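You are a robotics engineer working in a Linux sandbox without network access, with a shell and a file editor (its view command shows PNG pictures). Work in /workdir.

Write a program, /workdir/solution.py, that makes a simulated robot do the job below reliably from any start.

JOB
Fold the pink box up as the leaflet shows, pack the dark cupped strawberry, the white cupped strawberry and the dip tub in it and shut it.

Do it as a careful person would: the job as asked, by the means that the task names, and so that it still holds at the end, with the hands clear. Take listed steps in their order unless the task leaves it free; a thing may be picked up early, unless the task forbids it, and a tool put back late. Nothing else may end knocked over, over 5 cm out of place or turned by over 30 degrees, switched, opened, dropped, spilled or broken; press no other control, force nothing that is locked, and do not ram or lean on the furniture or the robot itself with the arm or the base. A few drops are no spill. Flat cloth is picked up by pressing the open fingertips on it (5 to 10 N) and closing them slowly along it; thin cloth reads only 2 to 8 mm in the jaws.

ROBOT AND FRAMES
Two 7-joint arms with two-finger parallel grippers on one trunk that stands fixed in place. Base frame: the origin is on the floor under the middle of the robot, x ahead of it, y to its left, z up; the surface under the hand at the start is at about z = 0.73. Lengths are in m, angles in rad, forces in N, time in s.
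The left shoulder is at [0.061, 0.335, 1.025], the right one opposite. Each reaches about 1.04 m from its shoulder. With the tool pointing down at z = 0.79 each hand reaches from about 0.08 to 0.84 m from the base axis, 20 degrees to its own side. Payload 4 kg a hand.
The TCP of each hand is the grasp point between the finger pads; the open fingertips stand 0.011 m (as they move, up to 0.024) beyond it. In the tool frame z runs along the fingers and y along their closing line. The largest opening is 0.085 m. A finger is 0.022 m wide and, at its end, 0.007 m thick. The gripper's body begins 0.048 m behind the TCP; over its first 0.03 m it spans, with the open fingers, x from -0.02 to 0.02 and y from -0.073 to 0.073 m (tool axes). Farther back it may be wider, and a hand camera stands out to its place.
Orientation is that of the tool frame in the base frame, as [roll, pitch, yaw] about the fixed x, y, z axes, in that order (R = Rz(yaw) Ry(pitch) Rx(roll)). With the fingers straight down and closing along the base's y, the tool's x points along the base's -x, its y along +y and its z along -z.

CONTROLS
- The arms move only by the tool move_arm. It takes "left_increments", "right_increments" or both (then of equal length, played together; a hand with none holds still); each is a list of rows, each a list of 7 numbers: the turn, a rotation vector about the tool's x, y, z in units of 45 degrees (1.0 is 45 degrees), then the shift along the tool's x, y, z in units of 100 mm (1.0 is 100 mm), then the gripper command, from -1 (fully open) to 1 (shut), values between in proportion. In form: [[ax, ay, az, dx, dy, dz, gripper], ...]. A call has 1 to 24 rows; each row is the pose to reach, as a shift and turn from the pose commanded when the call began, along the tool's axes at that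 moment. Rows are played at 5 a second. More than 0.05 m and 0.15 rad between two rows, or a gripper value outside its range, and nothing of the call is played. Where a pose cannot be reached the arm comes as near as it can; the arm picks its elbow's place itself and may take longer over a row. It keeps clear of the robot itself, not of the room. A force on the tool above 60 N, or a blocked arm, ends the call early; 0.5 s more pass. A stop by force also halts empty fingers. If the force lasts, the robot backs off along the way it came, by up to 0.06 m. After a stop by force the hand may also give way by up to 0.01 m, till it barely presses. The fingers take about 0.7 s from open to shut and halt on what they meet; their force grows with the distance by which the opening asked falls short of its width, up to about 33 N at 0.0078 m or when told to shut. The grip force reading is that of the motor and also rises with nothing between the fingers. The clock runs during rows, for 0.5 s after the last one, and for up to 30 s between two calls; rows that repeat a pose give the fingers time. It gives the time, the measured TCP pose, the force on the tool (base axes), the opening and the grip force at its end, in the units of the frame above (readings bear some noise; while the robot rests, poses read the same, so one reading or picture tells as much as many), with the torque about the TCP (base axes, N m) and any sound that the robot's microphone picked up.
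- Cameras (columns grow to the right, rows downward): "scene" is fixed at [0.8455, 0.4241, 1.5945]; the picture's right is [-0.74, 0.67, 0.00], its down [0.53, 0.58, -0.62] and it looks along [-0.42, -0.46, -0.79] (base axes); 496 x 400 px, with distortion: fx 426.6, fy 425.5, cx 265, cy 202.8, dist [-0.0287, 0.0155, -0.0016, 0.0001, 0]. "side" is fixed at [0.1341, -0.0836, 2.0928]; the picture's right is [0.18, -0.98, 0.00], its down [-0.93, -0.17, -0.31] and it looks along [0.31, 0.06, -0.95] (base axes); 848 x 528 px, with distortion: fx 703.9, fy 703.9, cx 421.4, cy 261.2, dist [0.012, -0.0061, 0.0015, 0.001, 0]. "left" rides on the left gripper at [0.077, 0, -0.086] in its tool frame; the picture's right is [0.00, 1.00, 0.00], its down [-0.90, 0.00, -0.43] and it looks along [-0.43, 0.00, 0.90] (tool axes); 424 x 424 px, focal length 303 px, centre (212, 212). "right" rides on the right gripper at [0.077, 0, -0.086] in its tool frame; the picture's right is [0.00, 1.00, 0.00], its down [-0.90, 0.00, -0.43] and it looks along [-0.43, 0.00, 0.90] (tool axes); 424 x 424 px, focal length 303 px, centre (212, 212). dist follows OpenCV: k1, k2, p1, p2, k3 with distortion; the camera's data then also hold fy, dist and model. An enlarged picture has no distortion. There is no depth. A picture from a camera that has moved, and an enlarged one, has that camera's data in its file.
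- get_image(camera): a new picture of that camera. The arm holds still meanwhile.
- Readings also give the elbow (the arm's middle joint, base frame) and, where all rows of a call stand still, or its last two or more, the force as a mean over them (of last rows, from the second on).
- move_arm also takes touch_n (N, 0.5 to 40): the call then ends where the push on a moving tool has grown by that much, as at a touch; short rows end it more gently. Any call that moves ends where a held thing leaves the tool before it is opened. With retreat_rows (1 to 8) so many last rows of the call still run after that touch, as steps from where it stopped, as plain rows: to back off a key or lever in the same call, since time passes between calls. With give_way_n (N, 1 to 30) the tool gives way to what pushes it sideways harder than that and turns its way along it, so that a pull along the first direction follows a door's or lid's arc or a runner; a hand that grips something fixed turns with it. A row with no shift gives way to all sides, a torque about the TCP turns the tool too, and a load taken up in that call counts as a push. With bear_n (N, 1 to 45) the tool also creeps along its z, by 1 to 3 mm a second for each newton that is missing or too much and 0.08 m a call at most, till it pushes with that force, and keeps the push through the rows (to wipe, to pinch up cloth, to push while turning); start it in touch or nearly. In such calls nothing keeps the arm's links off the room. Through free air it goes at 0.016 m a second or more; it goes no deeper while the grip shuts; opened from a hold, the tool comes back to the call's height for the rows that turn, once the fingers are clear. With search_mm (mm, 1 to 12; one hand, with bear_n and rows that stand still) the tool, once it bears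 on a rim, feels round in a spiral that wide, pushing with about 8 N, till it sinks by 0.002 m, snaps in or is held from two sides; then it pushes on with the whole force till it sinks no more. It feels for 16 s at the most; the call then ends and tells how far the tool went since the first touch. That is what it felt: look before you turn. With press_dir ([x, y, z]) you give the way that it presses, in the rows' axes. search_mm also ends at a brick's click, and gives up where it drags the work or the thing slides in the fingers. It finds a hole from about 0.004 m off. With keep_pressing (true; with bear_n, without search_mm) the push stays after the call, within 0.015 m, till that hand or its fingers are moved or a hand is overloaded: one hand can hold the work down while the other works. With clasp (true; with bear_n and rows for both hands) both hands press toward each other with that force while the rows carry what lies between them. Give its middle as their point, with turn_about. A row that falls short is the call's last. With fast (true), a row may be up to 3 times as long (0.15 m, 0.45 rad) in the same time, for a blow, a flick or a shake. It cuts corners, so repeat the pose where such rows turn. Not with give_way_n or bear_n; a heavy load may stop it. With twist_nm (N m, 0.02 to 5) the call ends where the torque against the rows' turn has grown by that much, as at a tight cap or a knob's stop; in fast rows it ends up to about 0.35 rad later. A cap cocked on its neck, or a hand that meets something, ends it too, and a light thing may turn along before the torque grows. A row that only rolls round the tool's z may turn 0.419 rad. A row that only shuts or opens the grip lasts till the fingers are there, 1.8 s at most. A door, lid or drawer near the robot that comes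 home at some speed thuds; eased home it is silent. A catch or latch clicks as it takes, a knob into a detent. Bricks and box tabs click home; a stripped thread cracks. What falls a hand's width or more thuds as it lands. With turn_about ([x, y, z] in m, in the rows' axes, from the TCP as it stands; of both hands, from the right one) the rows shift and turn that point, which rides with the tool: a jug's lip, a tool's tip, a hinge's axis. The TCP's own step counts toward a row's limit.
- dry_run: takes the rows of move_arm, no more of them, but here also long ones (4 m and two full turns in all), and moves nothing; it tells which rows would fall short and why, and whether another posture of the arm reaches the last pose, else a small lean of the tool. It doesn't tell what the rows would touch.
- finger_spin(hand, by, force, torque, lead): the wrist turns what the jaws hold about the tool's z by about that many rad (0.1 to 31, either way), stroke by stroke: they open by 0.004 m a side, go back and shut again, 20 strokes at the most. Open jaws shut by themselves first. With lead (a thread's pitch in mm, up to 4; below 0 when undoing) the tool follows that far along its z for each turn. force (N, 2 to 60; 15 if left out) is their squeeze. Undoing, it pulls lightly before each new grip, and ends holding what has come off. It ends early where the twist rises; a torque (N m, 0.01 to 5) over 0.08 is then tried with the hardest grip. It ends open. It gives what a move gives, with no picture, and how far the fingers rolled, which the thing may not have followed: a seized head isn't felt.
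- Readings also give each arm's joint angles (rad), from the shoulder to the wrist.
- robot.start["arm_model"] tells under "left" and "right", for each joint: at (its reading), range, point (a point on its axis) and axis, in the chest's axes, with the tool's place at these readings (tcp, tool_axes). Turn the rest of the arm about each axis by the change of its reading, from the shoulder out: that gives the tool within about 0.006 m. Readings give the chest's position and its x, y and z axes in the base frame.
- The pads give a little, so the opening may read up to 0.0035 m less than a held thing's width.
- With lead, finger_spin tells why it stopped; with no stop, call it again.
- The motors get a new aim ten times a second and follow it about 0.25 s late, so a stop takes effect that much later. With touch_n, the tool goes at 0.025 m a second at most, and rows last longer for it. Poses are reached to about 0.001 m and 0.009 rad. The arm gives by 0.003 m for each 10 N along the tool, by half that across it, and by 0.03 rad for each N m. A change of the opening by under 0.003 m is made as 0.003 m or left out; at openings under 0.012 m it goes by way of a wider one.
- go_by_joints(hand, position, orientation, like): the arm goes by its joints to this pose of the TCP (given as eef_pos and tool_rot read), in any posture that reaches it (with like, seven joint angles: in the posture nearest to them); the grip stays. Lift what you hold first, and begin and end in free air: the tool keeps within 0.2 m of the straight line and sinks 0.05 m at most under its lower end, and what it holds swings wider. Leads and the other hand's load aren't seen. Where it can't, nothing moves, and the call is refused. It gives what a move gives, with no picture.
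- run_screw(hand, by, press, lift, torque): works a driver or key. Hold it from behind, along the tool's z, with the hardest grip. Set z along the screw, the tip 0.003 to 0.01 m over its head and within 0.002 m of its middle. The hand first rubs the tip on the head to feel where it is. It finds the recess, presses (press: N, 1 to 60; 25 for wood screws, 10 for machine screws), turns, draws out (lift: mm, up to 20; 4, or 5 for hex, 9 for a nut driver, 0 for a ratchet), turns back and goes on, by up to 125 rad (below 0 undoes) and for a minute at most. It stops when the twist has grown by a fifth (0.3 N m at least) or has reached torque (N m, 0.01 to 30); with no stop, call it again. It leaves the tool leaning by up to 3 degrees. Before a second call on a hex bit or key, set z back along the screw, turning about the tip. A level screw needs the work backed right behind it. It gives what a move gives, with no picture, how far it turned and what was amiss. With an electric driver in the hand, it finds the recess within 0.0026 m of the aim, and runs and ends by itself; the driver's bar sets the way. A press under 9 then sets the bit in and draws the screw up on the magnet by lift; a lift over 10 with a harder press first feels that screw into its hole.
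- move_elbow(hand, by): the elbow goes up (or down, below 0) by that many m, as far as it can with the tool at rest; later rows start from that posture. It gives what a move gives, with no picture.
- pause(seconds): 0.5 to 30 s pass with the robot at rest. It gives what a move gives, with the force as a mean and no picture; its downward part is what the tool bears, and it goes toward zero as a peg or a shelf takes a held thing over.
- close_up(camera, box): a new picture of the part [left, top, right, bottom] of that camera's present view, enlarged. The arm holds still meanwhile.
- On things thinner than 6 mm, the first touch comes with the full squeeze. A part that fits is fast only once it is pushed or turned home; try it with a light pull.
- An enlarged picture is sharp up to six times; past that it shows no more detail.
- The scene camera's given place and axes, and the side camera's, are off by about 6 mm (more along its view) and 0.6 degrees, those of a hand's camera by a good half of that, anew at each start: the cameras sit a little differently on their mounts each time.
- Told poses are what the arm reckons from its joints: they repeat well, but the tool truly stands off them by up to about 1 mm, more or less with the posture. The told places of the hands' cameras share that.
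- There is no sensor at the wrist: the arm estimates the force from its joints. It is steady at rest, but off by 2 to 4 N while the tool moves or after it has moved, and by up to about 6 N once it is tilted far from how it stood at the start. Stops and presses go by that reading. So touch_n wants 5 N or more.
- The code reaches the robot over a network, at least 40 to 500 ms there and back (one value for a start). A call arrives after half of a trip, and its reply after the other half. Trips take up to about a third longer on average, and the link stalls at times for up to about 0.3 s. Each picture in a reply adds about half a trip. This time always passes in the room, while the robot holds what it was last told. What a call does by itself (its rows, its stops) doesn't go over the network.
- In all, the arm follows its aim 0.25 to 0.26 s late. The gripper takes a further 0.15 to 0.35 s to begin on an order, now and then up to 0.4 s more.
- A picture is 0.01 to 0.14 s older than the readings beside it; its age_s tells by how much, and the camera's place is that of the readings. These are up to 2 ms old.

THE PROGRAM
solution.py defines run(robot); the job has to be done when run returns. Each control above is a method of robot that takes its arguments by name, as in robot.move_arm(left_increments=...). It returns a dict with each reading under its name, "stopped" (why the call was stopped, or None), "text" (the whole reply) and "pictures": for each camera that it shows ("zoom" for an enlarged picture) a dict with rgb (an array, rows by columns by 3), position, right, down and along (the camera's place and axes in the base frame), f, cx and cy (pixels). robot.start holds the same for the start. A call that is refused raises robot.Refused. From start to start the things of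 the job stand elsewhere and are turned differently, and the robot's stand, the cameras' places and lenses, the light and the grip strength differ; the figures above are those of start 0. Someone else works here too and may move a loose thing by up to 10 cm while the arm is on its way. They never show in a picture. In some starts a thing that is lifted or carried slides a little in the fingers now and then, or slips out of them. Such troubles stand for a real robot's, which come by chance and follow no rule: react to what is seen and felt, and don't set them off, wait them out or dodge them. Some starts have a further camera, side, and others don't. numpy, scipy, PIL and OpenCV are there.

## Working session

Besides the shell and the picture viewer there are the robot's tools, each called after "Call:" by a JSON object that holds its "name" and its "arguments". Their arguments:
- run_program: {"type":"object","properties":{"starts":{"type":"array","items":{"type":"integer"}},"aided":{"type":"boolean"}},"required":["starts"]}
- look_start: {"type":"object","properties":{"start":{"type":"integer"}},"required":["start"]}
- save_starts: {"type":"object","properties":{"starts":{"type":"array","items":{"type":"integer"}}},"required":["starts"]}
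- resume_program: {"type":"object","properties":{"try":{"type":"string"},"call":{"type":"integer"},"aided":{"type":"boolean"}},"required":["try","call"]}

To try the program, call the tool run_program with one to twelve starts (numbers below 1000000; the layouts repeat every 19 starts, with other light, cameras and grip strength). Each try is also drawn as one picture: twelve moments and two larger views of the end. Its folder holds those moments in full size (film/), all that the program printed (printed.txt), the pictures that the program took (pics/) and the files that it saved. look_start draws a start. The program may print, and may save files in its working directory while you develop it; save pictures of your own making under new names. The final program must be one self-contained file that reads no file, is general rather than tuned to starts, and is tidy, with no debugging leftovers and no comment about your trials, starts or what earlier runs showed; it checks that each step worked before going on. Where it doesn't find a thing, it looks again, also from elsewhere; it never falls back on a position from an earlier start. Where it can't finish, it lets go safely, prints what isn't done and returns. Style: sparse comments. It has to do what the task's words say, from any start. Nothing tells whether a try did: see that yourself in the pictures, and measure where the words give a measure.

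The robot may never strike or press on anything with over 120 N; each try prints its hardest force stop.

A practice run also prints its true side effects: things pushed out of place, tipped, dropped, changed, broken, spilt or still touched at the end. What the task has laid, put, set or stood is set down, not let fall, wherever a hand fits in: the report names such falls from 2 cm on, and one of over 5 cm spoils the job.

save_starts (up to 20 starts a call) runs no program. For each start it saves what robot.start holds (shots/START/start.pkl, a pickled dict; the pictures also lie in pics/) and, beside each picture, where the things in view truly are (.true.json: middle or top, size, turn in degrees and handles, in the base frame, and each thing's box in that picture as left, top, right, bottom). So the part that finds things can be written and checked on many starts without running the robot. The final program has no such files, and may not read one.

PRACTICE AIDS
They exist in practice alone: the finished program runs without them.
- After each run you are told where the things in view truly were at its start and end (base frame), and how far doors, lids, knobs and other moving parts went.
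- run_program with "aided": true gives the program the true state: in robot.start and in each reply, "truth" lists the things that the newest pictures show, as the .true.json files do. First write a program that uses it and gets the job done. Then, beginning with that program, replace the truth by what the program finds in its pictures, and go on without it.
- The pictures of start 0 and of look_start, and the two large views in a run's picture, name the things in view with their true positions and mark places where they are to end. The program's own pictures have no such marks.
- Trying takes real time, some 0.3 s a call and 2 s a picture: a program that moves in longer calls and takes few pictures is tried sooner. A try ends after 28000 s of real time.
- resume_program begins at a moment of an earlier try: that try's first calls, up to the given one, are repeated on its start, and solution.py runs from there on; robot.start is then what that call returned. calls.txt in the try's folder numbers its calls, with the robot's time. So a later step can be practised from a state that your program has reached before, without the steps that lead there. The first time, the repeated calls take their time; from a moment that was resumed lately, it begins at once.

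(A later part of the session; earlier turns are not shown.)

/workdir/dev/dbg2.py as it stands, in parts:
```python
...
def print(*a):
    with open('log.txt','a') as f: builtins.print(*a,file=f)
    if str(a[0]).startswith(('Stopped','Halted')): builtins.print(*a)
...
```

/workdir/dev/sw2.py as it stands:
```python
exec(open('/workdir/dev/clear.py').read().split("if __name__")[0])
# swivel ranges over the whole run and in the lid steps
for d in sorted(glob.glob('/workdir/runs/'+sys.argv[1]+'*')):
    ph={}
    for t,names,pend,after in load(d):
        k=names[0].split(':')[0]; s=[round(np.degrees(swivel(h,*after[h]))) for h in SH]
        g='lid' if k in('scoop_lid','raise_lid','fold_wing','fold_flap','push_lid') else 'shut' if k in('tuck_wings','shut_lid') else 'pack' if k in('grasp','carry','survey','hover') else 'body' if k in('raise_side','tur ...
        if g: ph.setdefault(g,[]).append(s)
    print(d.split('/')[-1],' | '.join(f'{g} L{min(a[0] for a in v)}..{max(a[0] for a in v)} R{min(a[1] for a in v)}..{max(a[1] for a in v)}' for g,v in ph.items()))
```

Call:
{"name": "run_program", "arguments": {"starts": [571913,3802,2,4,14,9], "aided": true}}

```text
start 571913: the program ran to its end; ended at 644 s after 297 calls; force stops 0; side effects: none; picture: runs/092_start571913/film.png
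truly, at the start (base frame, m): pink box middle [0.445, -0.084, 0.731], turned -12.0 degrees; dark cupped strawberry middle [0.453, -0.358, 0.752], turned -9.0 degrees; pink box inside top [0.445, -0.082, 0.733], turned -12.0 degrees; white cupped strawberry middle [0.384, -0.347, 0.752], turned -9.0 degrees; dip tub middle [0.315, -0.336, 0.749], turned -99.0 degrees; pink box left back ear middle [0.353, 0.039, 0.731], turned to 0.0 degrees (shut 90.0, open 0.0); pink box left side middle [0.332, -0.059, 0.731], turned to 0.0 degrees (shut 90.0, open 0.0); pink box back wall middle [0.467, 0.015, 0.731], turned to -0.0 degrees (shut 90.0, open 0.0); pink box left lid wing middle [0.385, 0.135, 0.731], turned to 0.0 degrees (shut 90.0, open 0.0); order tray middle [0.384, -0.347, 0.735], turned -99.0 degrees; pink box lid middle [0.487, 0.109, 0.731], turned to 0.0 degrees (shut 90.0, open 0.0); pink box left front ear middle [0.31, -0.159, 0.731], turned to -0.0 degrees (shut 90.0, open 0.0); pink box front wall middle [0.423, -0.183, 0.731], turned to -0.0 degrees (shut 90.0, open 0.0); pink box inner wall middle [0.411, -0.237, 0.731], turned to 0.0 degrees (shut 90.0, open 0.0); pink box right back ear middle [0.58, -0.01, 0.731], turned to 0.0 degrees (shut 90.0, open 0.0); pink box wall top middle [0.417, -0.21, 0.731], turned to -0.0 degrees (shut 90.0, open 0.0)
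truly, at the end (base frame, m): pink box middle [0.427, -0.079, 0.731], turned -8.0 degrees; dark cupped strawberry middle [0.478, -0.073, 0.751], turned 82.0 degrees; pink box inside top [0.427, -0.078, 0.733], turned -8.0 degrees; white cupped strawberry middle [0.379, -0.058, 0.751], turned 78.0 degrees; order tray middle [0.384, -0.347, 0.735], turned -99.0 degrees; pink box wall top middle [0.417, -0.152, 0.78], turned to 92.0 degrees (shut 90.0, open 0.0); pink box right front ear middle [0.478, -0.161, 0.755], turned to 89.6 degrees (shut 90.0, open 0.0); pink box front wall middle [0.416, -0.155, 0.756], turned to 89.4 degrees (shut 90.0, open 0.0); pink box inner wall middle [0.417, -0.148, 0.756], turned to 87.2 degrees (shut 90.0, open 0.0); pink box lid flap middle [0.418, -0.145, 0.756], turned to 89.2 degrees (shut 90.0, open 0.0); pink box left front ear middle [0.356, -0.143, 0.755], turned to 89.6 degrees (shut 90.0, open 0.0); pink box lid middle [0.428, -0.075, 0.779], turned to 91.1 degrees (shut 90.0, open 0.0); pink box right lid wing middle [0.514, -0.09, 0.76], turned to 88.0 degrees (shut 90.0, open 0.0); pink box right side middle [0.517, -0.092, 0.756], turned to 91.1 degrees (shut 90.0, open 0.0); pink box left lid wing middle [0.341, -0.065, 0.76], turned to 88.1 degrees (shut 90.0, open 0.0); pink box left side middle [0.337, -0.066, 0.756], turned to 91.1 degrees (shut 90.0, open 0.0)
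truly, parts that move: pink box left back ear turns from 90 (shut) to 0 (open) degrees: 0 at the start, -77.4 to 159.3 on the way, 90.5 at the end; pink box left side turns from 90 (shut) to 0 (open) degrees: 0 at the start, 0 to 160.5 on the way, 91.1 at the end; pink box back wall turns from 90 (shut) to 0 (open) degrees: -0 at the start, -0 to 90.5 on the way, 90.5 at the end; pink box left lid wing turns from 90 (shut) to 0 (open) degrees: 0 at the start, -0.1 to 110.7 on the way, 88.1 at the end; pink box lid turns from 90 (shut) to 0 (open) degrees: 0 at the start, -0.5 to 91.1 on the way, 91.1 at the end; pink box left front ear turns from 90 (shut) to 0 (open) degrees: -0 at the start, -77.5 to 158.7 on the way, 89.6 at the end; pink box front wall turns from 90 (shut) to 0 (open) degrees: -0 at the start, -0 to 90.5 on the way, 89.4 at the end; pink box inner wall turns from 90 (shut) to 0 (open) degrees: 0 at the start, -1.5 to 109.8 on the way, 87.2 at the end

start 3802: the program ran to its end; ended at 769 s after 308 calls; force stops 0; side effects: none; picture: runs/092_start3802/film.png
truly, at the start (base frame, m): pink box middle [0.351, 0.08, 0.731], turned 2.0 degrees; dark cupped strawberry middle [0.318, -0.324, 0.752], turned -175.0 degrees; pink box inside top [0.351, 0.082, 0.733], turned 2.0 degrees; white cupped strawberry middle [0.387, -0.318, 0.752], turned -175.0 degrees; dip tub middle [0.457, -0.312, 0.749], turned 95.0 degrees; order tray middle [0.387, -0.318, 0.735], turned 95.0 degrees; box leaflet middle [0.705, 0.013, 0.863], turned -79.0 degrees; pink box right front ear middle [0.471, -0.018, 0.731], turned to -0.0 degrees (shut 90.0, open 0.0); pink box right side middle [0.467, 0.084, 0.731], turned to 0.0 degrees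 (shut 90.0, open 0.0); pink box front wall middle [0.355, -0.021, 0.731], turned to -0.0 degrees (shut 90.0, open 0.0); pink box wall top middle [0.356, -0.049, 0.731], turned to -0.0 degrees (shut 90.0, open 0.0); pink box inner wall middle [0.357, -0.077, 0.731], turned to -0.0 degrees (shut 90.0, open 0.0); pink box right back ear middle [0.463, 0.185, 0.731], turned to 0.0 degrees (shut 90.0, open 0.0); pink box back wall middle [0.348, 0.181, 0.731], turned to -0.0 degrees (shut 90.0, open 0.0)
truly, at the end (base frame, m): pink box middle [0.375, 0.003, 0.731], turned -12.0 degrees; dark cupped strawberry middle [0.428, 0.007, 0.751], turned -104.0 degrees; pink box inside top [0.376, 0.004, 0.733], turned -12.0 degrees; white cupped strawberry middle [0.33, 0.029, 0.751], turned -104.0 degrees; dip tub middle [0.374, -0.008, 0.748], turned 95.0 degrees; order tray middle [0.387, -0.318, 0.735], turned 95.0 degrees; pink box right front ear middle [0.421, -0.082, 0.756], turned to 89.6 degrees (shut 90.0, open 0.0); pink box wall top middle [0.36, -0.069, 0.78], turned to 93.7 degrees (shut 90.0, open 0.0); pink box front wall middle [0.359, -0.073, 0.756], turned to 89.4 degrees (shut 90.0, open 0.0); pink box inner wall middle [0.361, -0.066, 0.756], turned to 85.5 degrees (shut 90.0, open 0.0); pink box lid flap middle [0.361, -0.062, 0.758], turned to 89.8 degrees (shut 90.0, open 0.0); pink box back wall middle [0.391, 0.077, 0.756], turned to 90.5 degrees (shut 90.0, open 0.0); pink box left back ear middle [0.328, 0.087, 0.755], turned to 91.3 degrees (shut 90.0, open 0.0); pink box right lid wing middle [0.461, -0.014, 0.761], turned to 88.0 degrees (shut 90.0, open 0.0); pink box right side middle [0.465, -0.016, 0.756], turned to 90.7 degrees (shut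 90.0, open 0.0)
truly, parts that move: pink box right front ear turns from 90 (shut) to 0 (open) degrees: -0 at the start, -77.1 to 159.5 on the way, 89.6 at the end; pink box right side turns from 90 (shut) to 0 (open) degrees: 0 at the start, 0 to 160.4 on the way, 90.7 at the end; pink box front wall turns from 90 (shut) to 0 (open) degrees: -0 at the start, -0 to 90.5 on the way, 89.4 at the end; pink box wall top turns from 90 (shut) to 0 (open) degrees: -0 at the start, -0 to 97.5 on the way, 93.7 at the end; pink box inner wall turns from 90 (shut) to 0 (open) degrees: -0 at the start, -1.5 to 108.4 on the way, 85.5 at the end; pink box right back ear turns from 90 (shut) to 0 (open) degrees: 0 at the start, -77.1 to 157 on the way, 90.1 at the end; pink box back wall turns from 90 (shut) to 0 (open) degrees: -0 at the start, -0 to 90.5 on the way, 90.5 at the end; pink box left front ear turns from 90 (shut) to 0 (open) degrees: -0 at the start, -77.4 to 161 on the way, 89.6 at the end

start 2: the program ran to its end; ended at 671 s after 301 calls; force stops 0; side effects: none; picture: runs/092_start2/film.png
truly, at the start (base frame, m): pink box middle [0.351, 0.08, 0.731], turned 2.0 degrees; dark cupped strawberry middle [0.318, -0.324, 0.752], turned -175.0 degrees; pink box inside top [0.351, 0.082, 0.733], turned 2.0 degrees; white cupped strawberry middle [0.387, -0.318, 0.752], turned -175.0 degrees; dip tub middle [0.457, -0.312, 0.749], turned 95.0 degrees; pink box front wall middle [0.355, -0.021, 0.731], turned to -0.0 degrees (shut 90.0, open 0.0); pink box wall top middle [0.356, -0.049, 0.731], turned to -0.0 degrees (shut 90.0, open 0.0); pink box inner wall middle [0.357, -0.077, 0.731], turned to -0.0 degrees (shut 90.0,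 open 0.0); pink box right front ear middle [0.471, -0.018, 0.731], turned to -0.0 degrees (shut 90.0, open 0.0); pink box left front ear middle [0.239, -0.027, 0.731], turned to -0.0 degrees (shut 90.0, open 0.0); pink box right side middle [0.467, 0.084, 0.731], turned to 0.0 degrees (shut 90.0, open 0.0); pink box left side middle [0.235, 0.076, 0.731], turned to 0.0 degrees (shut 90.0, open 0.0); order tray middle [0.387, -0.318, 0.735], turned 95.0 degrees; pink box back wall middle [0.348, 0.181, 0.731], turned to -0.0 degrees (shut 90.0, open 0.0); pink box right back ear middle [0.463, 0.185, 0.731], turned to 0.0 degrees (shut 90.0, open 0.0); pink box left back ear middle [0.232, 0.176, 0.731], turned to 0.0 degrees (shut 90.0, open 0.0)
truly, at the end (base frame, m): pink box middle [0.397, 0.038, 0.731], turned -9.0 degrees; dark cupped strawberry middle [0.448, 0.044, 0.751], turned -99.0 degrees; pink box inside top [0.397, 0.04, 0.733], turned -9.0 degrees; white cupped strawberry middle [0.349, 0.061, 0.751], turned -102.0 degrees; dip tub middle [0.395, 0.025, 0.748], turned 97.0 degrees; order tray middle [0.387, -0.318, 0.735], turned 95.0 degrees; pink box back wall middle [0.409, 0.114, 0.756], turned to 90.5 degrees (shut 90.0, open 0.0); pink box left back ear middle [0.346, 0.12, 0.755], turned to 91.1 degrees (shut 90.0, open 0.0); pink box right back ear middle [0.471, 0.1, 0.756], turned to 91.3 degrees (shut 90.0, open 0.0); pink box wall top middle [0.385, -0.034, 0.78], turned to 93.2 degrees (shut 90.0, open 0.0); pink box front wall middle [0.384, -0.038, 0.756], turned to 89.4 degrees (shut 90.0, open 0.0); pink box inner wall middle [0.385, -0.031, 0.756], turned to 85.9 degrees (shut 90.0, open 0.0)
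truly, parts that move: pink box front wall turns from 90 (shut) to 0 (open) degrees: -0 at the start, -0 to 90.6 on the way, 89.4 at the end; pink box wall top turns from 90 (shut) to 0 (open) degrees: -0 at the start, -0 to 98.4 on the way, 93.2 at the end; pink box inner wall turns from 90 (shut) to 0 (open) degrees: -0 at the start, -1.4 to 108.8 on the way, 85.9 at the end; pink box right front ear turns from 90 (shut) to 0 (open) degrees: -0 at the start, -77 to 159.2 on the way, 89.6 at the end; pink box left front ear turns from 90 (shut) to 0 (open) degrees: -0 at the start, -78.8 to 159.5 on the way, 89.6 at the end; pink box right side turns from 90 (shut) to 0 (open) degrees: 0 at the start, 0 to 160.4 on the way, 90.9 at the end; pink box left side turns from 90 (shut) to 0 (open) degrees: 0 at the start, 0 to 161.1 on the way, 91.2 at the end; pink box back wall turns from 90 (shut) to 0 (open) degrees: -0 at the start, -0 to 90.6 on the way, 90.5 at the end

start 4: the program ran to its end; ended at 660 s after 288 calls; force stops 0; side effects: none; picture: runs/092_start4/film.png
truly, at the start (base frame, m): pink box middle [0.474, -0.022, 0.731], turned -13.0 degrees; dark cupped strawberry middle [0.505, -0.277, 0.752], turned 15.0 degrees; pink box inside top [0.474, -0.02, 0.733], turned -13.0 degrees; white cupped strawberry middle [0.438, -0.295, 0.752], turned 15.0 degrees; dip tub middle [0.37, -0.314, 0.749], turned -75.0 degrees; pink box left side middle [0.361, 0.004, 0.731], turned to 0.0 degrees (shut 90.0, open 0.0); pink box left back ear middle [0.383, 0.102, 0.731], turned to 0.0 degrees (shut 90.0, open 0.0); pink box left front ear middle [0.338, -0.096, 0.731], turned to -0.0 degrees (shut 90.0, open 0.0); pink box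 back wall middle [0.496, 0.077, 0.731], turned to -0.0 degrees (shut 90.0, open 0.0); pink box front wall middle [0.452, -0.121, 0.731], turned to -0.0 degrees (shut 90.0, open 0.0); pink box wall top middle [0.445, -0.148, 0.731], turned to -0.0 degrees (shut 90.0, open 0.0); pink box left lid wing middle [0.415, 0.197, 0.731], turned to 0.0 degrees (shut 90.0, open 0.0); pink box inner wall middle [0.439, -0.175, 0.731], turned to 0.0 degrees (shut 90.0, open 0.0); pink box lid middle [0.518, 0.17, 0.731], turned to 0.0 degrees (shut 90.0, open 0.0); pink box right side middle [0.587, -0.048, 0.731], turned to 0.0 degrees (shut 90.0, open 0.0); order tray middle [0.438, -0.295, 0.735], turned -75.0 degrees
truly, at the end (base frame, m): pink box middle [0.472, -0.028, 0.731], turned -13.0 degrees; dark cupped strawberry middle [0.523, -0.025, 0.751], turned 76.0 degrees; pink box inside top [0.472, -0.026, 0.733], turned -13.0 degrees; white cupped strawberry middle [0.425, -0.003, 0.751], turned 73.0 degrees; dip tub middle [0.469, -0.04, 0.748], turned -38.0 degrees; order tray middle [0.438, -0.295, 0.735], turned -75.0 degrees; pink box wall top middle [0.455, -0.1, 0.78], turned to 90.7 degrees (shut 90.0, open 0.0); pink box right front ear middle [0.515, -0.114, 0.755], turned to 89.6 degrees (shut 90.0, open 0.0); pink box front wall middle [0.454, -0.103, 0.756], turned to 89.4 degrees (shut 90.0, open 0.0); pink box inner wall middle [0.456, -0.096, 0.756], turned to 88.4 degrees (shut 90.0, open 0.0); pink box lid flap middle [0.456, -0.093, 0.758], turned to 89.8 degrees (shut 90.0, open 0.0); pink box left front ear middle [0.395, -0.085, 0.755], turned to 89.6 degrees (shut 90.0, open 0.0); pink box lid middle [0.473, -0.024, 0.779], turned to 90.5 degrees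 (shut 90.0, open 0.0); pink box right lid wing middle [0.558, -0.047, 0.76], turned to 88.0 degrees (shut 90.0, open 0.0); pink box right side middle [0.56, -0.049, 0.756], turned to 91.0 degrees (shut 90.0, open 0.0)
truly, parts that move: pink box left side turns from 90 (shut) to 0 (open) degrees: 0 at the start, 0 to 160.8 on the way, 91.2 at the end; pink box left back ear turns from 90 (shut) to 0 (open) degrees: 0 at the start, -77.9 to 157.6 on the way, 90.1 at the end; pink box left front ear turns from 90 (shut) to 0 (open) degrees: -0 at the start, -77.9 to 161 on the way, 89.6 at the end; pink box back wall turns from 90 (shut) to 0 (open) degrees: -0 at the start, -0 to 90.5 on the way, 90.5 at the end; pink box front wall turns from 90 (shut) to 0 (open) degrees: -0 at the start, -0 to 90.6 on the way, 89.4 at the end; pink box wall top turns from 90 (shut) to 0 (open) degrees: -0 at the start, -0 to 98.3 on the way, 90.7 at the end; pink box left lid wing turns from 90 (shut) to 0 (open) degrees: 0 at the start, -0.1 to 107.4 on the way, 88.1 at the end; pink box inner wall turns from 90 (shut) to 0 (open) degrees: 0 at the start, -1.5 to 108.1 on the way, 88.4 at the end

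start 14: the program ran to its end; ended at 701 s after 296 calls; force stops 0; side effects: none; picture: runs/092_start14/film.png
truly, at the start (base frame, m): pink box middle [0.418, -0.07, 0.731], turned -3.0 degrees; dark cupped strawberry middle [0.506, -0.324, 0.752], turned -170.0 degrees; pink box inside top [0.418, -0.068, 0.733], turned -3.0 degrees; white cupped strawberry middle [0.575, -0.311, 0.752], turned -170.0 degrees; dip tub middle [0.643, -0.298, 0.749], turned 100.0 degrees; pink box back wall middle [0.424, 0.031, 0.731], turned to -0.0 degrees (shut 90.0, open 0.0); pink box left back ear middle [0.308, 0.037, 0.731], turned to 0.0 degrees (shut 90.0, open 0.0); pink box left side middle [0.302, -0.064, 0.731], turned to -0.0 degrees (shut 90.0, open 0.0); pink box lid middle [0.428, 0.127, 0.731], turned to 0.0 degrees (shut 90.0, open 0.0); pink box left lid wing middle [0.323, 0.136, 0.731], turned to 0.0 degrees (shut 90.0, open 0.0); pink box right back ear middle [0.539, 0.025, 0.731], turned to 0.0 degrees (shut 90.0, open 0.0); pink box right side middle [0.534, -0.076, 0.731], turned to 0.0 degrees (shut 90.0, open 0.0); pink box front wall middle [0.413, -0.171, 0.731], turned to -0.0 degrees (shut 90.0, open 0.0); pink box right lid wing middle [0.534, 0.125, 0.731], turned to 0.0 degrees (shut 90.0, open 0.0); pink box left front ear middle [0.297, -0.166, 0.731], turned to -0.0 degrees (shut 90.0, open 0.0); pink box lid flap middle [0.433, 0.219, 0.731], turned to 0.0 degrees (shut 90.0, open 0.0)
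truly, at the end (base frame, m): pink box middle [0.441, -0.058, 0.731], turned -3.0 degrees; dark cupped strawberry middle [0.492, -0.046, 0.751], turned -95.0 degrees; pink box inside top [0.441, -0.057, 0.733], turned -3.0 degrees; white cupped strawberry middle [0.391, -0.04, 0.751], turned -98.0 degrees; dip tub middle [0.441, -0.068, 0.748], turned 147.0 degrees; order tray middle [0.575, -0.311, 0.735], turned 100.0 degrees; pink box wall top middle [0.437, -0.132, 0.78], turned to 93.6 degrees (shut 90.0, open 0.0); pink box right front ear middle [0.499, -0.135, 0.756], turned to 89.6 degrees (shut 90.0, open 0.0); pink box front wall middle [0.437, -0.135, 0.756], turned to 89.4 degrees (shut 90.0, open 0.0); pink box inner wall middle [0.437, -0.128, 0.756], turned to 85.5 degrees (shut 90.0, open 0.0); pink box lid flap middle [0.437, -0.125, 0.758], turned to 89.7 degrees (shut 90.0, open 0.0); pink box left front ear middle [0.375, -0.128, 0.755], turned to 89.6 degrees (shut 90.0, open 0.0); pink box lid middle [0.441, -0.054, 0.779], turned to 90.6 degrees (shut 90.0, open 0.0); pink box right lid wing middle [0.529, -0.062, 0.76], turned to 87.9 degrees (shut 90.0, open 0.0); pink box right side middle [0.533, -0.064, 0.756], turned to 89.9 degrees (shut 90.0, open 0.0); pink box left lid wing middle [0.354, -0.051, 0.76], turned to 88.1 degrees (shut 90.0, open 0.0)
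truly, parts that move: pink box back wall turns from 90 (shut) to 0 (open) degrees: -0 at the start, -0 to 90.5 on the way, 90.5 at the end; pink box left back ear turns from 90 (shut) to 0 (open) degrees: 0 at the start, -75.3 to 157.5 on the way, 90 at the end; pink box left side turns from 90 (shut) to 0 (open) degrees: -0 at the start, -0 to 160 on the way, 91.2 at the end; pink box lid turns from 90 (shut) to 0 (open) degrees: 0 at the start, -0.4 to 90.6 on the way, 90.6 at the end; pink box left lid wing turns from 90 (shut) to 0 (open) degrees: 0 at the start, 0 to 112.5 on the way, 88.1 at the end; pink box right back ear turns from 90 (shut) to 0 (open) degrees: 0 at the start, -76.4 to 157.1 on the way, 90.7 at the end; pink box right side turns from 90 (shut) to 0 (open) degrees: 0 at the start, 0 to 160.2 on the way, 89.9 at the end; pink box front wall turns from 90 (shut) to 0 (open) degrees: -0 at the start, -0 to 90.5 on the way, 89.4 at the end

start 9: the program ran to its end; ended at 672 s after 308 calls; force stops 0; side effects: none; picture: runs/092_start9/film.png
truly, at the start (base frame, m): pink box middle [0.466, 0.034, 0.731], turned 22.0 degrees; dark cupped strawberry middle [0.637, -0.237, 0.752], turned 1.0 degrees; pink box inside top [0.465, 0.036, 0.733], turned 22.0 degrees; white cupped strawberry middle [0.567, -0.238, 0.752], turned 1.0 degrees; dip tub middle [0.497, -0.24, 0.749], turned -89.0 degrees; pink box back wall middle [0.429, 0.128, 0.731], turned to -0.0 degrees (shut 90.0, open 0.0); order tray middle [0.567, -0.239, 0.735], turned -89.0 degrees; pink box right back ear middle [0.537, 0.17, 0.731], turned to 0.0 degrees (shut 90.0, open 0.0); pink box right side middle [0.574, 0.077, 0.731], turned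 to 0.0 degrees (shut 90.0, open 0.0); pink box left back ear middle [0.321, 0.085, 0.731], turned to 0.0 degrees (shut 90.0, open 0.0); pink box left side middle [0.358, -0.009, 0.731], turned to 0.0 degrees (shut 90.0, open 0.0); pink box lid middle [0.394, 0.217, 0.731], turned to -0.0 degrees (shut 90.0, open 0.0); pink box front wall middle [0.503, -0.06, 0.731], turned to -0.0 degrees (shut 90.0, open 0.0); pink box right lid wing middle [0.491, 0.259, 0.731], turned to 0.0 degrees (shut 90.0, open 0.0); pink box inner wall middle [0.524, -0.112, 0.731], turned to -0.0 degrees (shut 90.0, open 0.0); pink box left lid wing middle [0.294, 0.181, 0.731], turned to 0.0 degrees (shut 90.0, open 0.0)
truly, at the end (base frame, m): pink box middle [0.495, 0.02, 0.731], turned 7.0 degrees; dark cupped strawberry middle [0.543, 0.039, 0.751], turned 96.0 degrees; pink box inside top [0.495, 0.021, 0.733], turned 7.0 degrees; white cupped strawberry middle [0.441, 0.027, 0.751], turned 94.0 degrees; dip tub middle [0.496, 0.008, 0.748], turned -40.0 degrees; order tray middle [0.567, -0.239, 0.735], turned -89.0 degrees; pink box wall top middle [0.504, -0.053, 0.781], turned to 89.1 degrees (shut 90.0, open 0.0); pink box left front ear middle [0.443, -0.061, 0.755], turned to 89.6 degrees (shut 90.0, open 0.0); pink box front wall middle [0.504, -0.057, 0.756], turned to 89.4 degrees (shut 90.0, open 0.0); pink box inner wall middle [0.504, -0.05, 0.756], turned to 90.1 degrees (shut 90.0, open 0.0); pink box lid flap middle [0.503, -0.046, 0.756], turned to 89.3 degrees (shut 90.0, open 0.0); pink box back wall middle [0.486, 0.096, 0.756], turned to 90.5 degrees (shut 90.0, open 0.0); pink box left back ear middle [0.423, 0.085, 0.755], turned to 90.0 degrees (shut 90.0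, open 0.0); pink box right front ear middle [0.566, -0.046, 0.756], turned to 89.6 degrees (shut 90.0, open 0.0); pink box right back ear middle [0.55, 0.1, 0.756], turned to 90.6 degrees (shut 90.0, open 0.0)
truly, parts that move: pink box back wall turns from 90 (shut) to 0 (open) degrees: -0 at the start, -0 to 90.5 on the way, 90.5 at the end; pink box right back ear turns from 90 (shut) to 0 (open) degrees: 0 at the start, -77.1 to 159.7 on the way, 90.6 at the end; pink box right side turns from 90 (shut) to 0 (open) degrees: 0 at the start, 0 to 160.5 on the way, 90.4 at the end; pink box left back ear turns from 90 (shut) to 0 (open) degrees: 0 at the start, -77.8 to 157.3 on the way, 90 at the end; pink box left side turns from 90 (shut) to 0 (open) degrees: 0 at the start, 0 to 160.8 on the way, 91.2 at the end; pink box lid turns from 90 (shut) to 0 (open) degrees: -0 at the start, -0.3 to 91.1 on the way, 91.1 at the end; pink box front wall turns from 90 (shut) to 0 (open) degrees: -0 at the start, -0 to 90.5 on the way, 89.4 at the end; pink box right lid wing turns from 90 (shut) to 0 (open) degrees: 0 at the start, 0 to 101.6 on the way, 87.9 at the end
```

```bash
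cd /workdir; python3 dev/sw2.py 092; python3 dev/clear.py 092 28; for d in runs/092*; do echo $d; grep -E "joints|Halt|leant" $d/log.txt | cut -c1-170; grep -c elbow $d/log.txt; python3 - $d <<'EOF'
import sys,numpy as np
np.set_printoptions(precision=2,suppress=True,linewidth=200)
q=np.loadtxt(sys.argv[1]+'/q.txt')
print('  L',q[:,1:8].min(0),q[:,1:8].max(0)); print('  R',q[:,8:].min(0),q[:,8:].max(0))
EOF
done; grep -E "look" runs/092_start2/log.txt | tail -3
```

```text
092_start14 
092_start2 
092_start3802 
092_start4 
092_start571913 
092_start9 
092_start14 note2 23 grip/finger t326 r24/24
092_start2 note2 22 grip/finger t314 r24/24
092_start3802 note2 23 grip/finger t368 r24/24
092_start4 note2 23 grip/finger t299 r24/24
092_start571913 note2 23 grip/finger t301 r24/24
092_start9 note2 24 grip/finger t324 r24/24
runs/092_start14
   joints left 632.6 640.0 q [ 0.9  0.3  1.   1.6 -0.3  1.3 -1.4] [-0.6  0.5 -1.2  1.6  0.5  1.4 -2.2] None
2
  L [-0.86  0.2  -1.25  0.57 -1.07  0.39 -2.74] [1.24 1.3  1.12 2.37 0.85 1.68 2.36]
  R [-0.1   0.12 -0.33  1.16 -1.    0.26 -2.27] [1.06 0.94 0.37 2.25 0.4  1.48 0.64]
runs/092_start2
   joints left 605.2 612.1 q [ 0.6  0.2  0.8  1.7 -0.2  1.3 -1.2] [-0.9  0.5 -1.3  1.6  0.5  1.4 -1.9] None
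1
  L [-0.89  0.08 -1.38  1.02 -1.33  0.26 -2.58] [1.32 1.21 1.18 2.37 0.86 1.61 2.27]
  R [ 0.02  0.14 -0.61  1.17 -1.25 -0.13 -2.6 ] [1.35 0.89 0.61 2.42 0.29 1.4  0.3 ]
runs/092_start3802
   joints left 697.5 705.0 q [ 0.8  0.3  1.   1.7 -0.2  1.3 -1.1] [-0.7  0.4 -1.1  1.6  0.4  1.3 -1.8] None
2
  L [-0.73  0.08 -1.21  0.65 -1.21  0.21 -2.44] [1.36 1.18 1.01 2.36 0.74 1.74 2.46]
  R [ 0.11  0.15 -0.18  1.22 -2.    0.18 -2.45] [1.53 0.83 1.04 2.43 0.04 1.41 0.5 ]
runs/092_start4
   joints left 593.1 599.9 q [ 0.5  0.5  0.6  1.4 -0.3  1.4 -1.2] [-0.5  0.8 -1.4  1.3  0.8  1.6 -2.1] None
2
  L [-0.57  0.18 -1.36  0.51 -0.86  0.41 -2.43] [1.13 1.35 1.08 2.05 1.06 1.86 2.37]
  R [ 0.07  0.14 -0.37  1.16 -1.19  0.13 -2.35] [1.11 0.92 0.45 2.31 0.19 1.37 0.42]
runs/092_start571913
   joints right 7.2 16.0 q [-2.7 -0.4 -2.2  1.6 -0.3  1.3 -0.5] [ 0.5  0.4  0.9  1.6 -0.3  1.3 -0.6] None
   joints left 579.3 586.0 q [ 0.9  0.4  0.9  1.6 -0.3  1.3 -1.4] [-0.5  0.6 -1.2  1.5  0.5  1.4 -2.2] None
3
  L [-0.74  0.17 -1.24  0.58 -1.04  0.43 -2.68] [1.3  1.3  1.21 2.28 0.85 1.67 2.38]
  R [-2.65 -0.4  -2.19  1.45 -1.19 -0.05 -2.42] [1.03 0.84 0.95 2.42 0.53 1.37 0.75]
runs/092_start9
   joints left 608.2 615.1 q [ 0.8  0.3  1.   1.7 -0.3  1.3 -1.4] [-0.8  0.5 -1.2  1.6  0.4  1.4 -2.2] None
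2
  L [-1.    0.07 -1.23  0.61 -1.12  0.34 -2.73] [1.1  1.29 1.02 2.36 0.82 1.66 2.47]
  R [-0.52  0.27 -0.91  0.93 -0.87  0.43 -1.99] [1.13 1.1  0.39 1.99 0.72 1.48 0.88]
605 v49 look 1.00  err [-0.4 -0.5  0.1] 
639 v50 look 1.00  err [-1.   0.2  0. ] back=92/nan lid=59/61 lw=51/90 rw=52/89
664 v51 look 1.00  err [0.9 0.4 0. ] back=90/nan lid=90/91 flap=78/90 lw=90/88 rw=90/88
```

View /workdir/runs/092_start2/film.png

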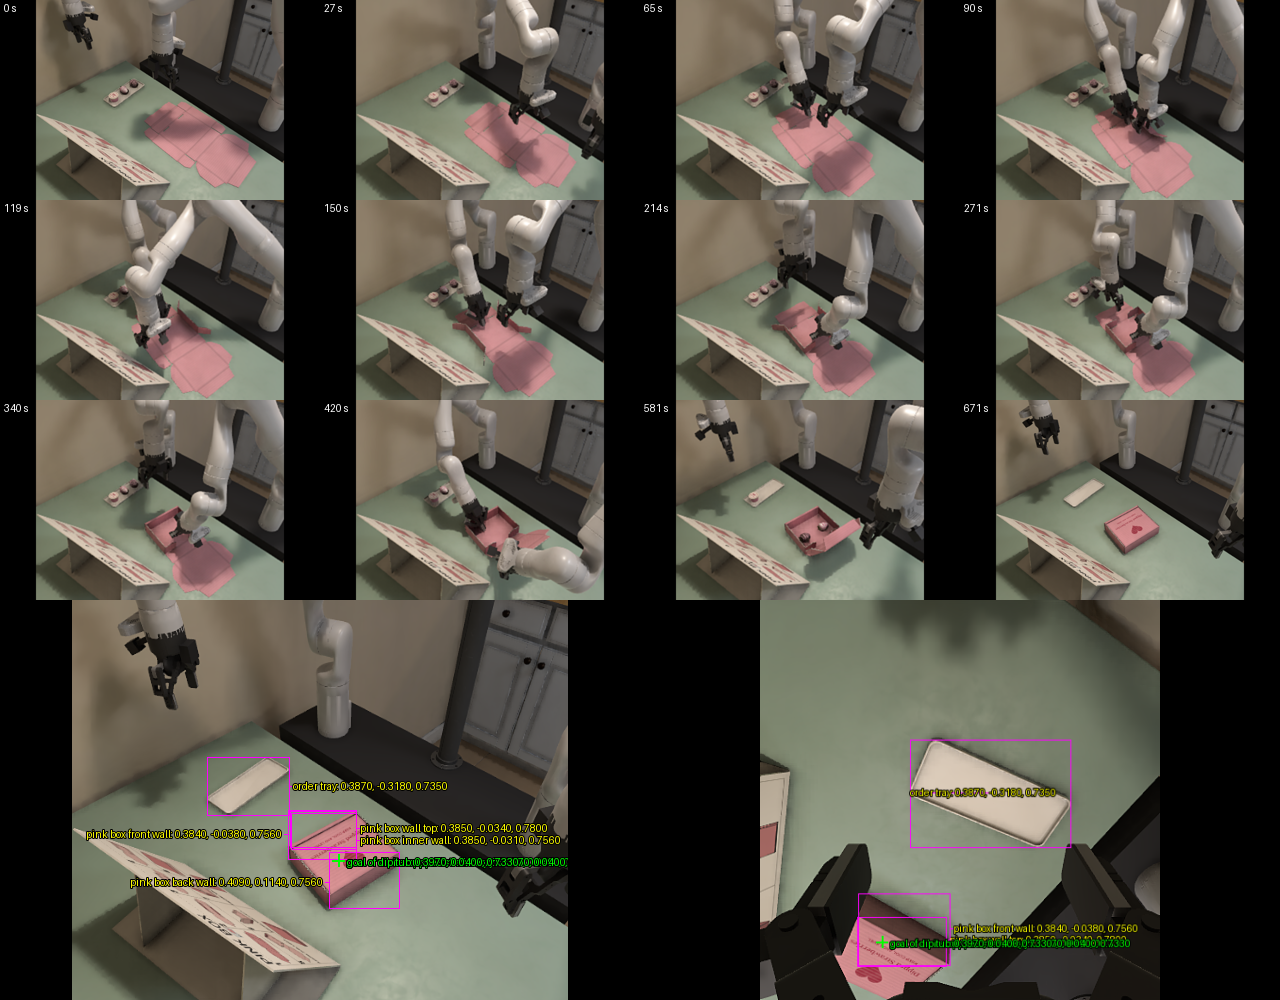

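```bash
cd /workdir && cp dev/final.py solution.py && awk 'length>120' solution.py | wc -l && python3 -m pyflakes solution.py 2>&1 | head; python3 -c "print([n%19 for n in (542084,49317,100122,464710,448485,877017,621316,623984,75839,285013)])"
```

```text
0
python3.13: No module named pyflakes
[14, 12, 11, 8, 9, 15, 16, 5, 10, 13]
```

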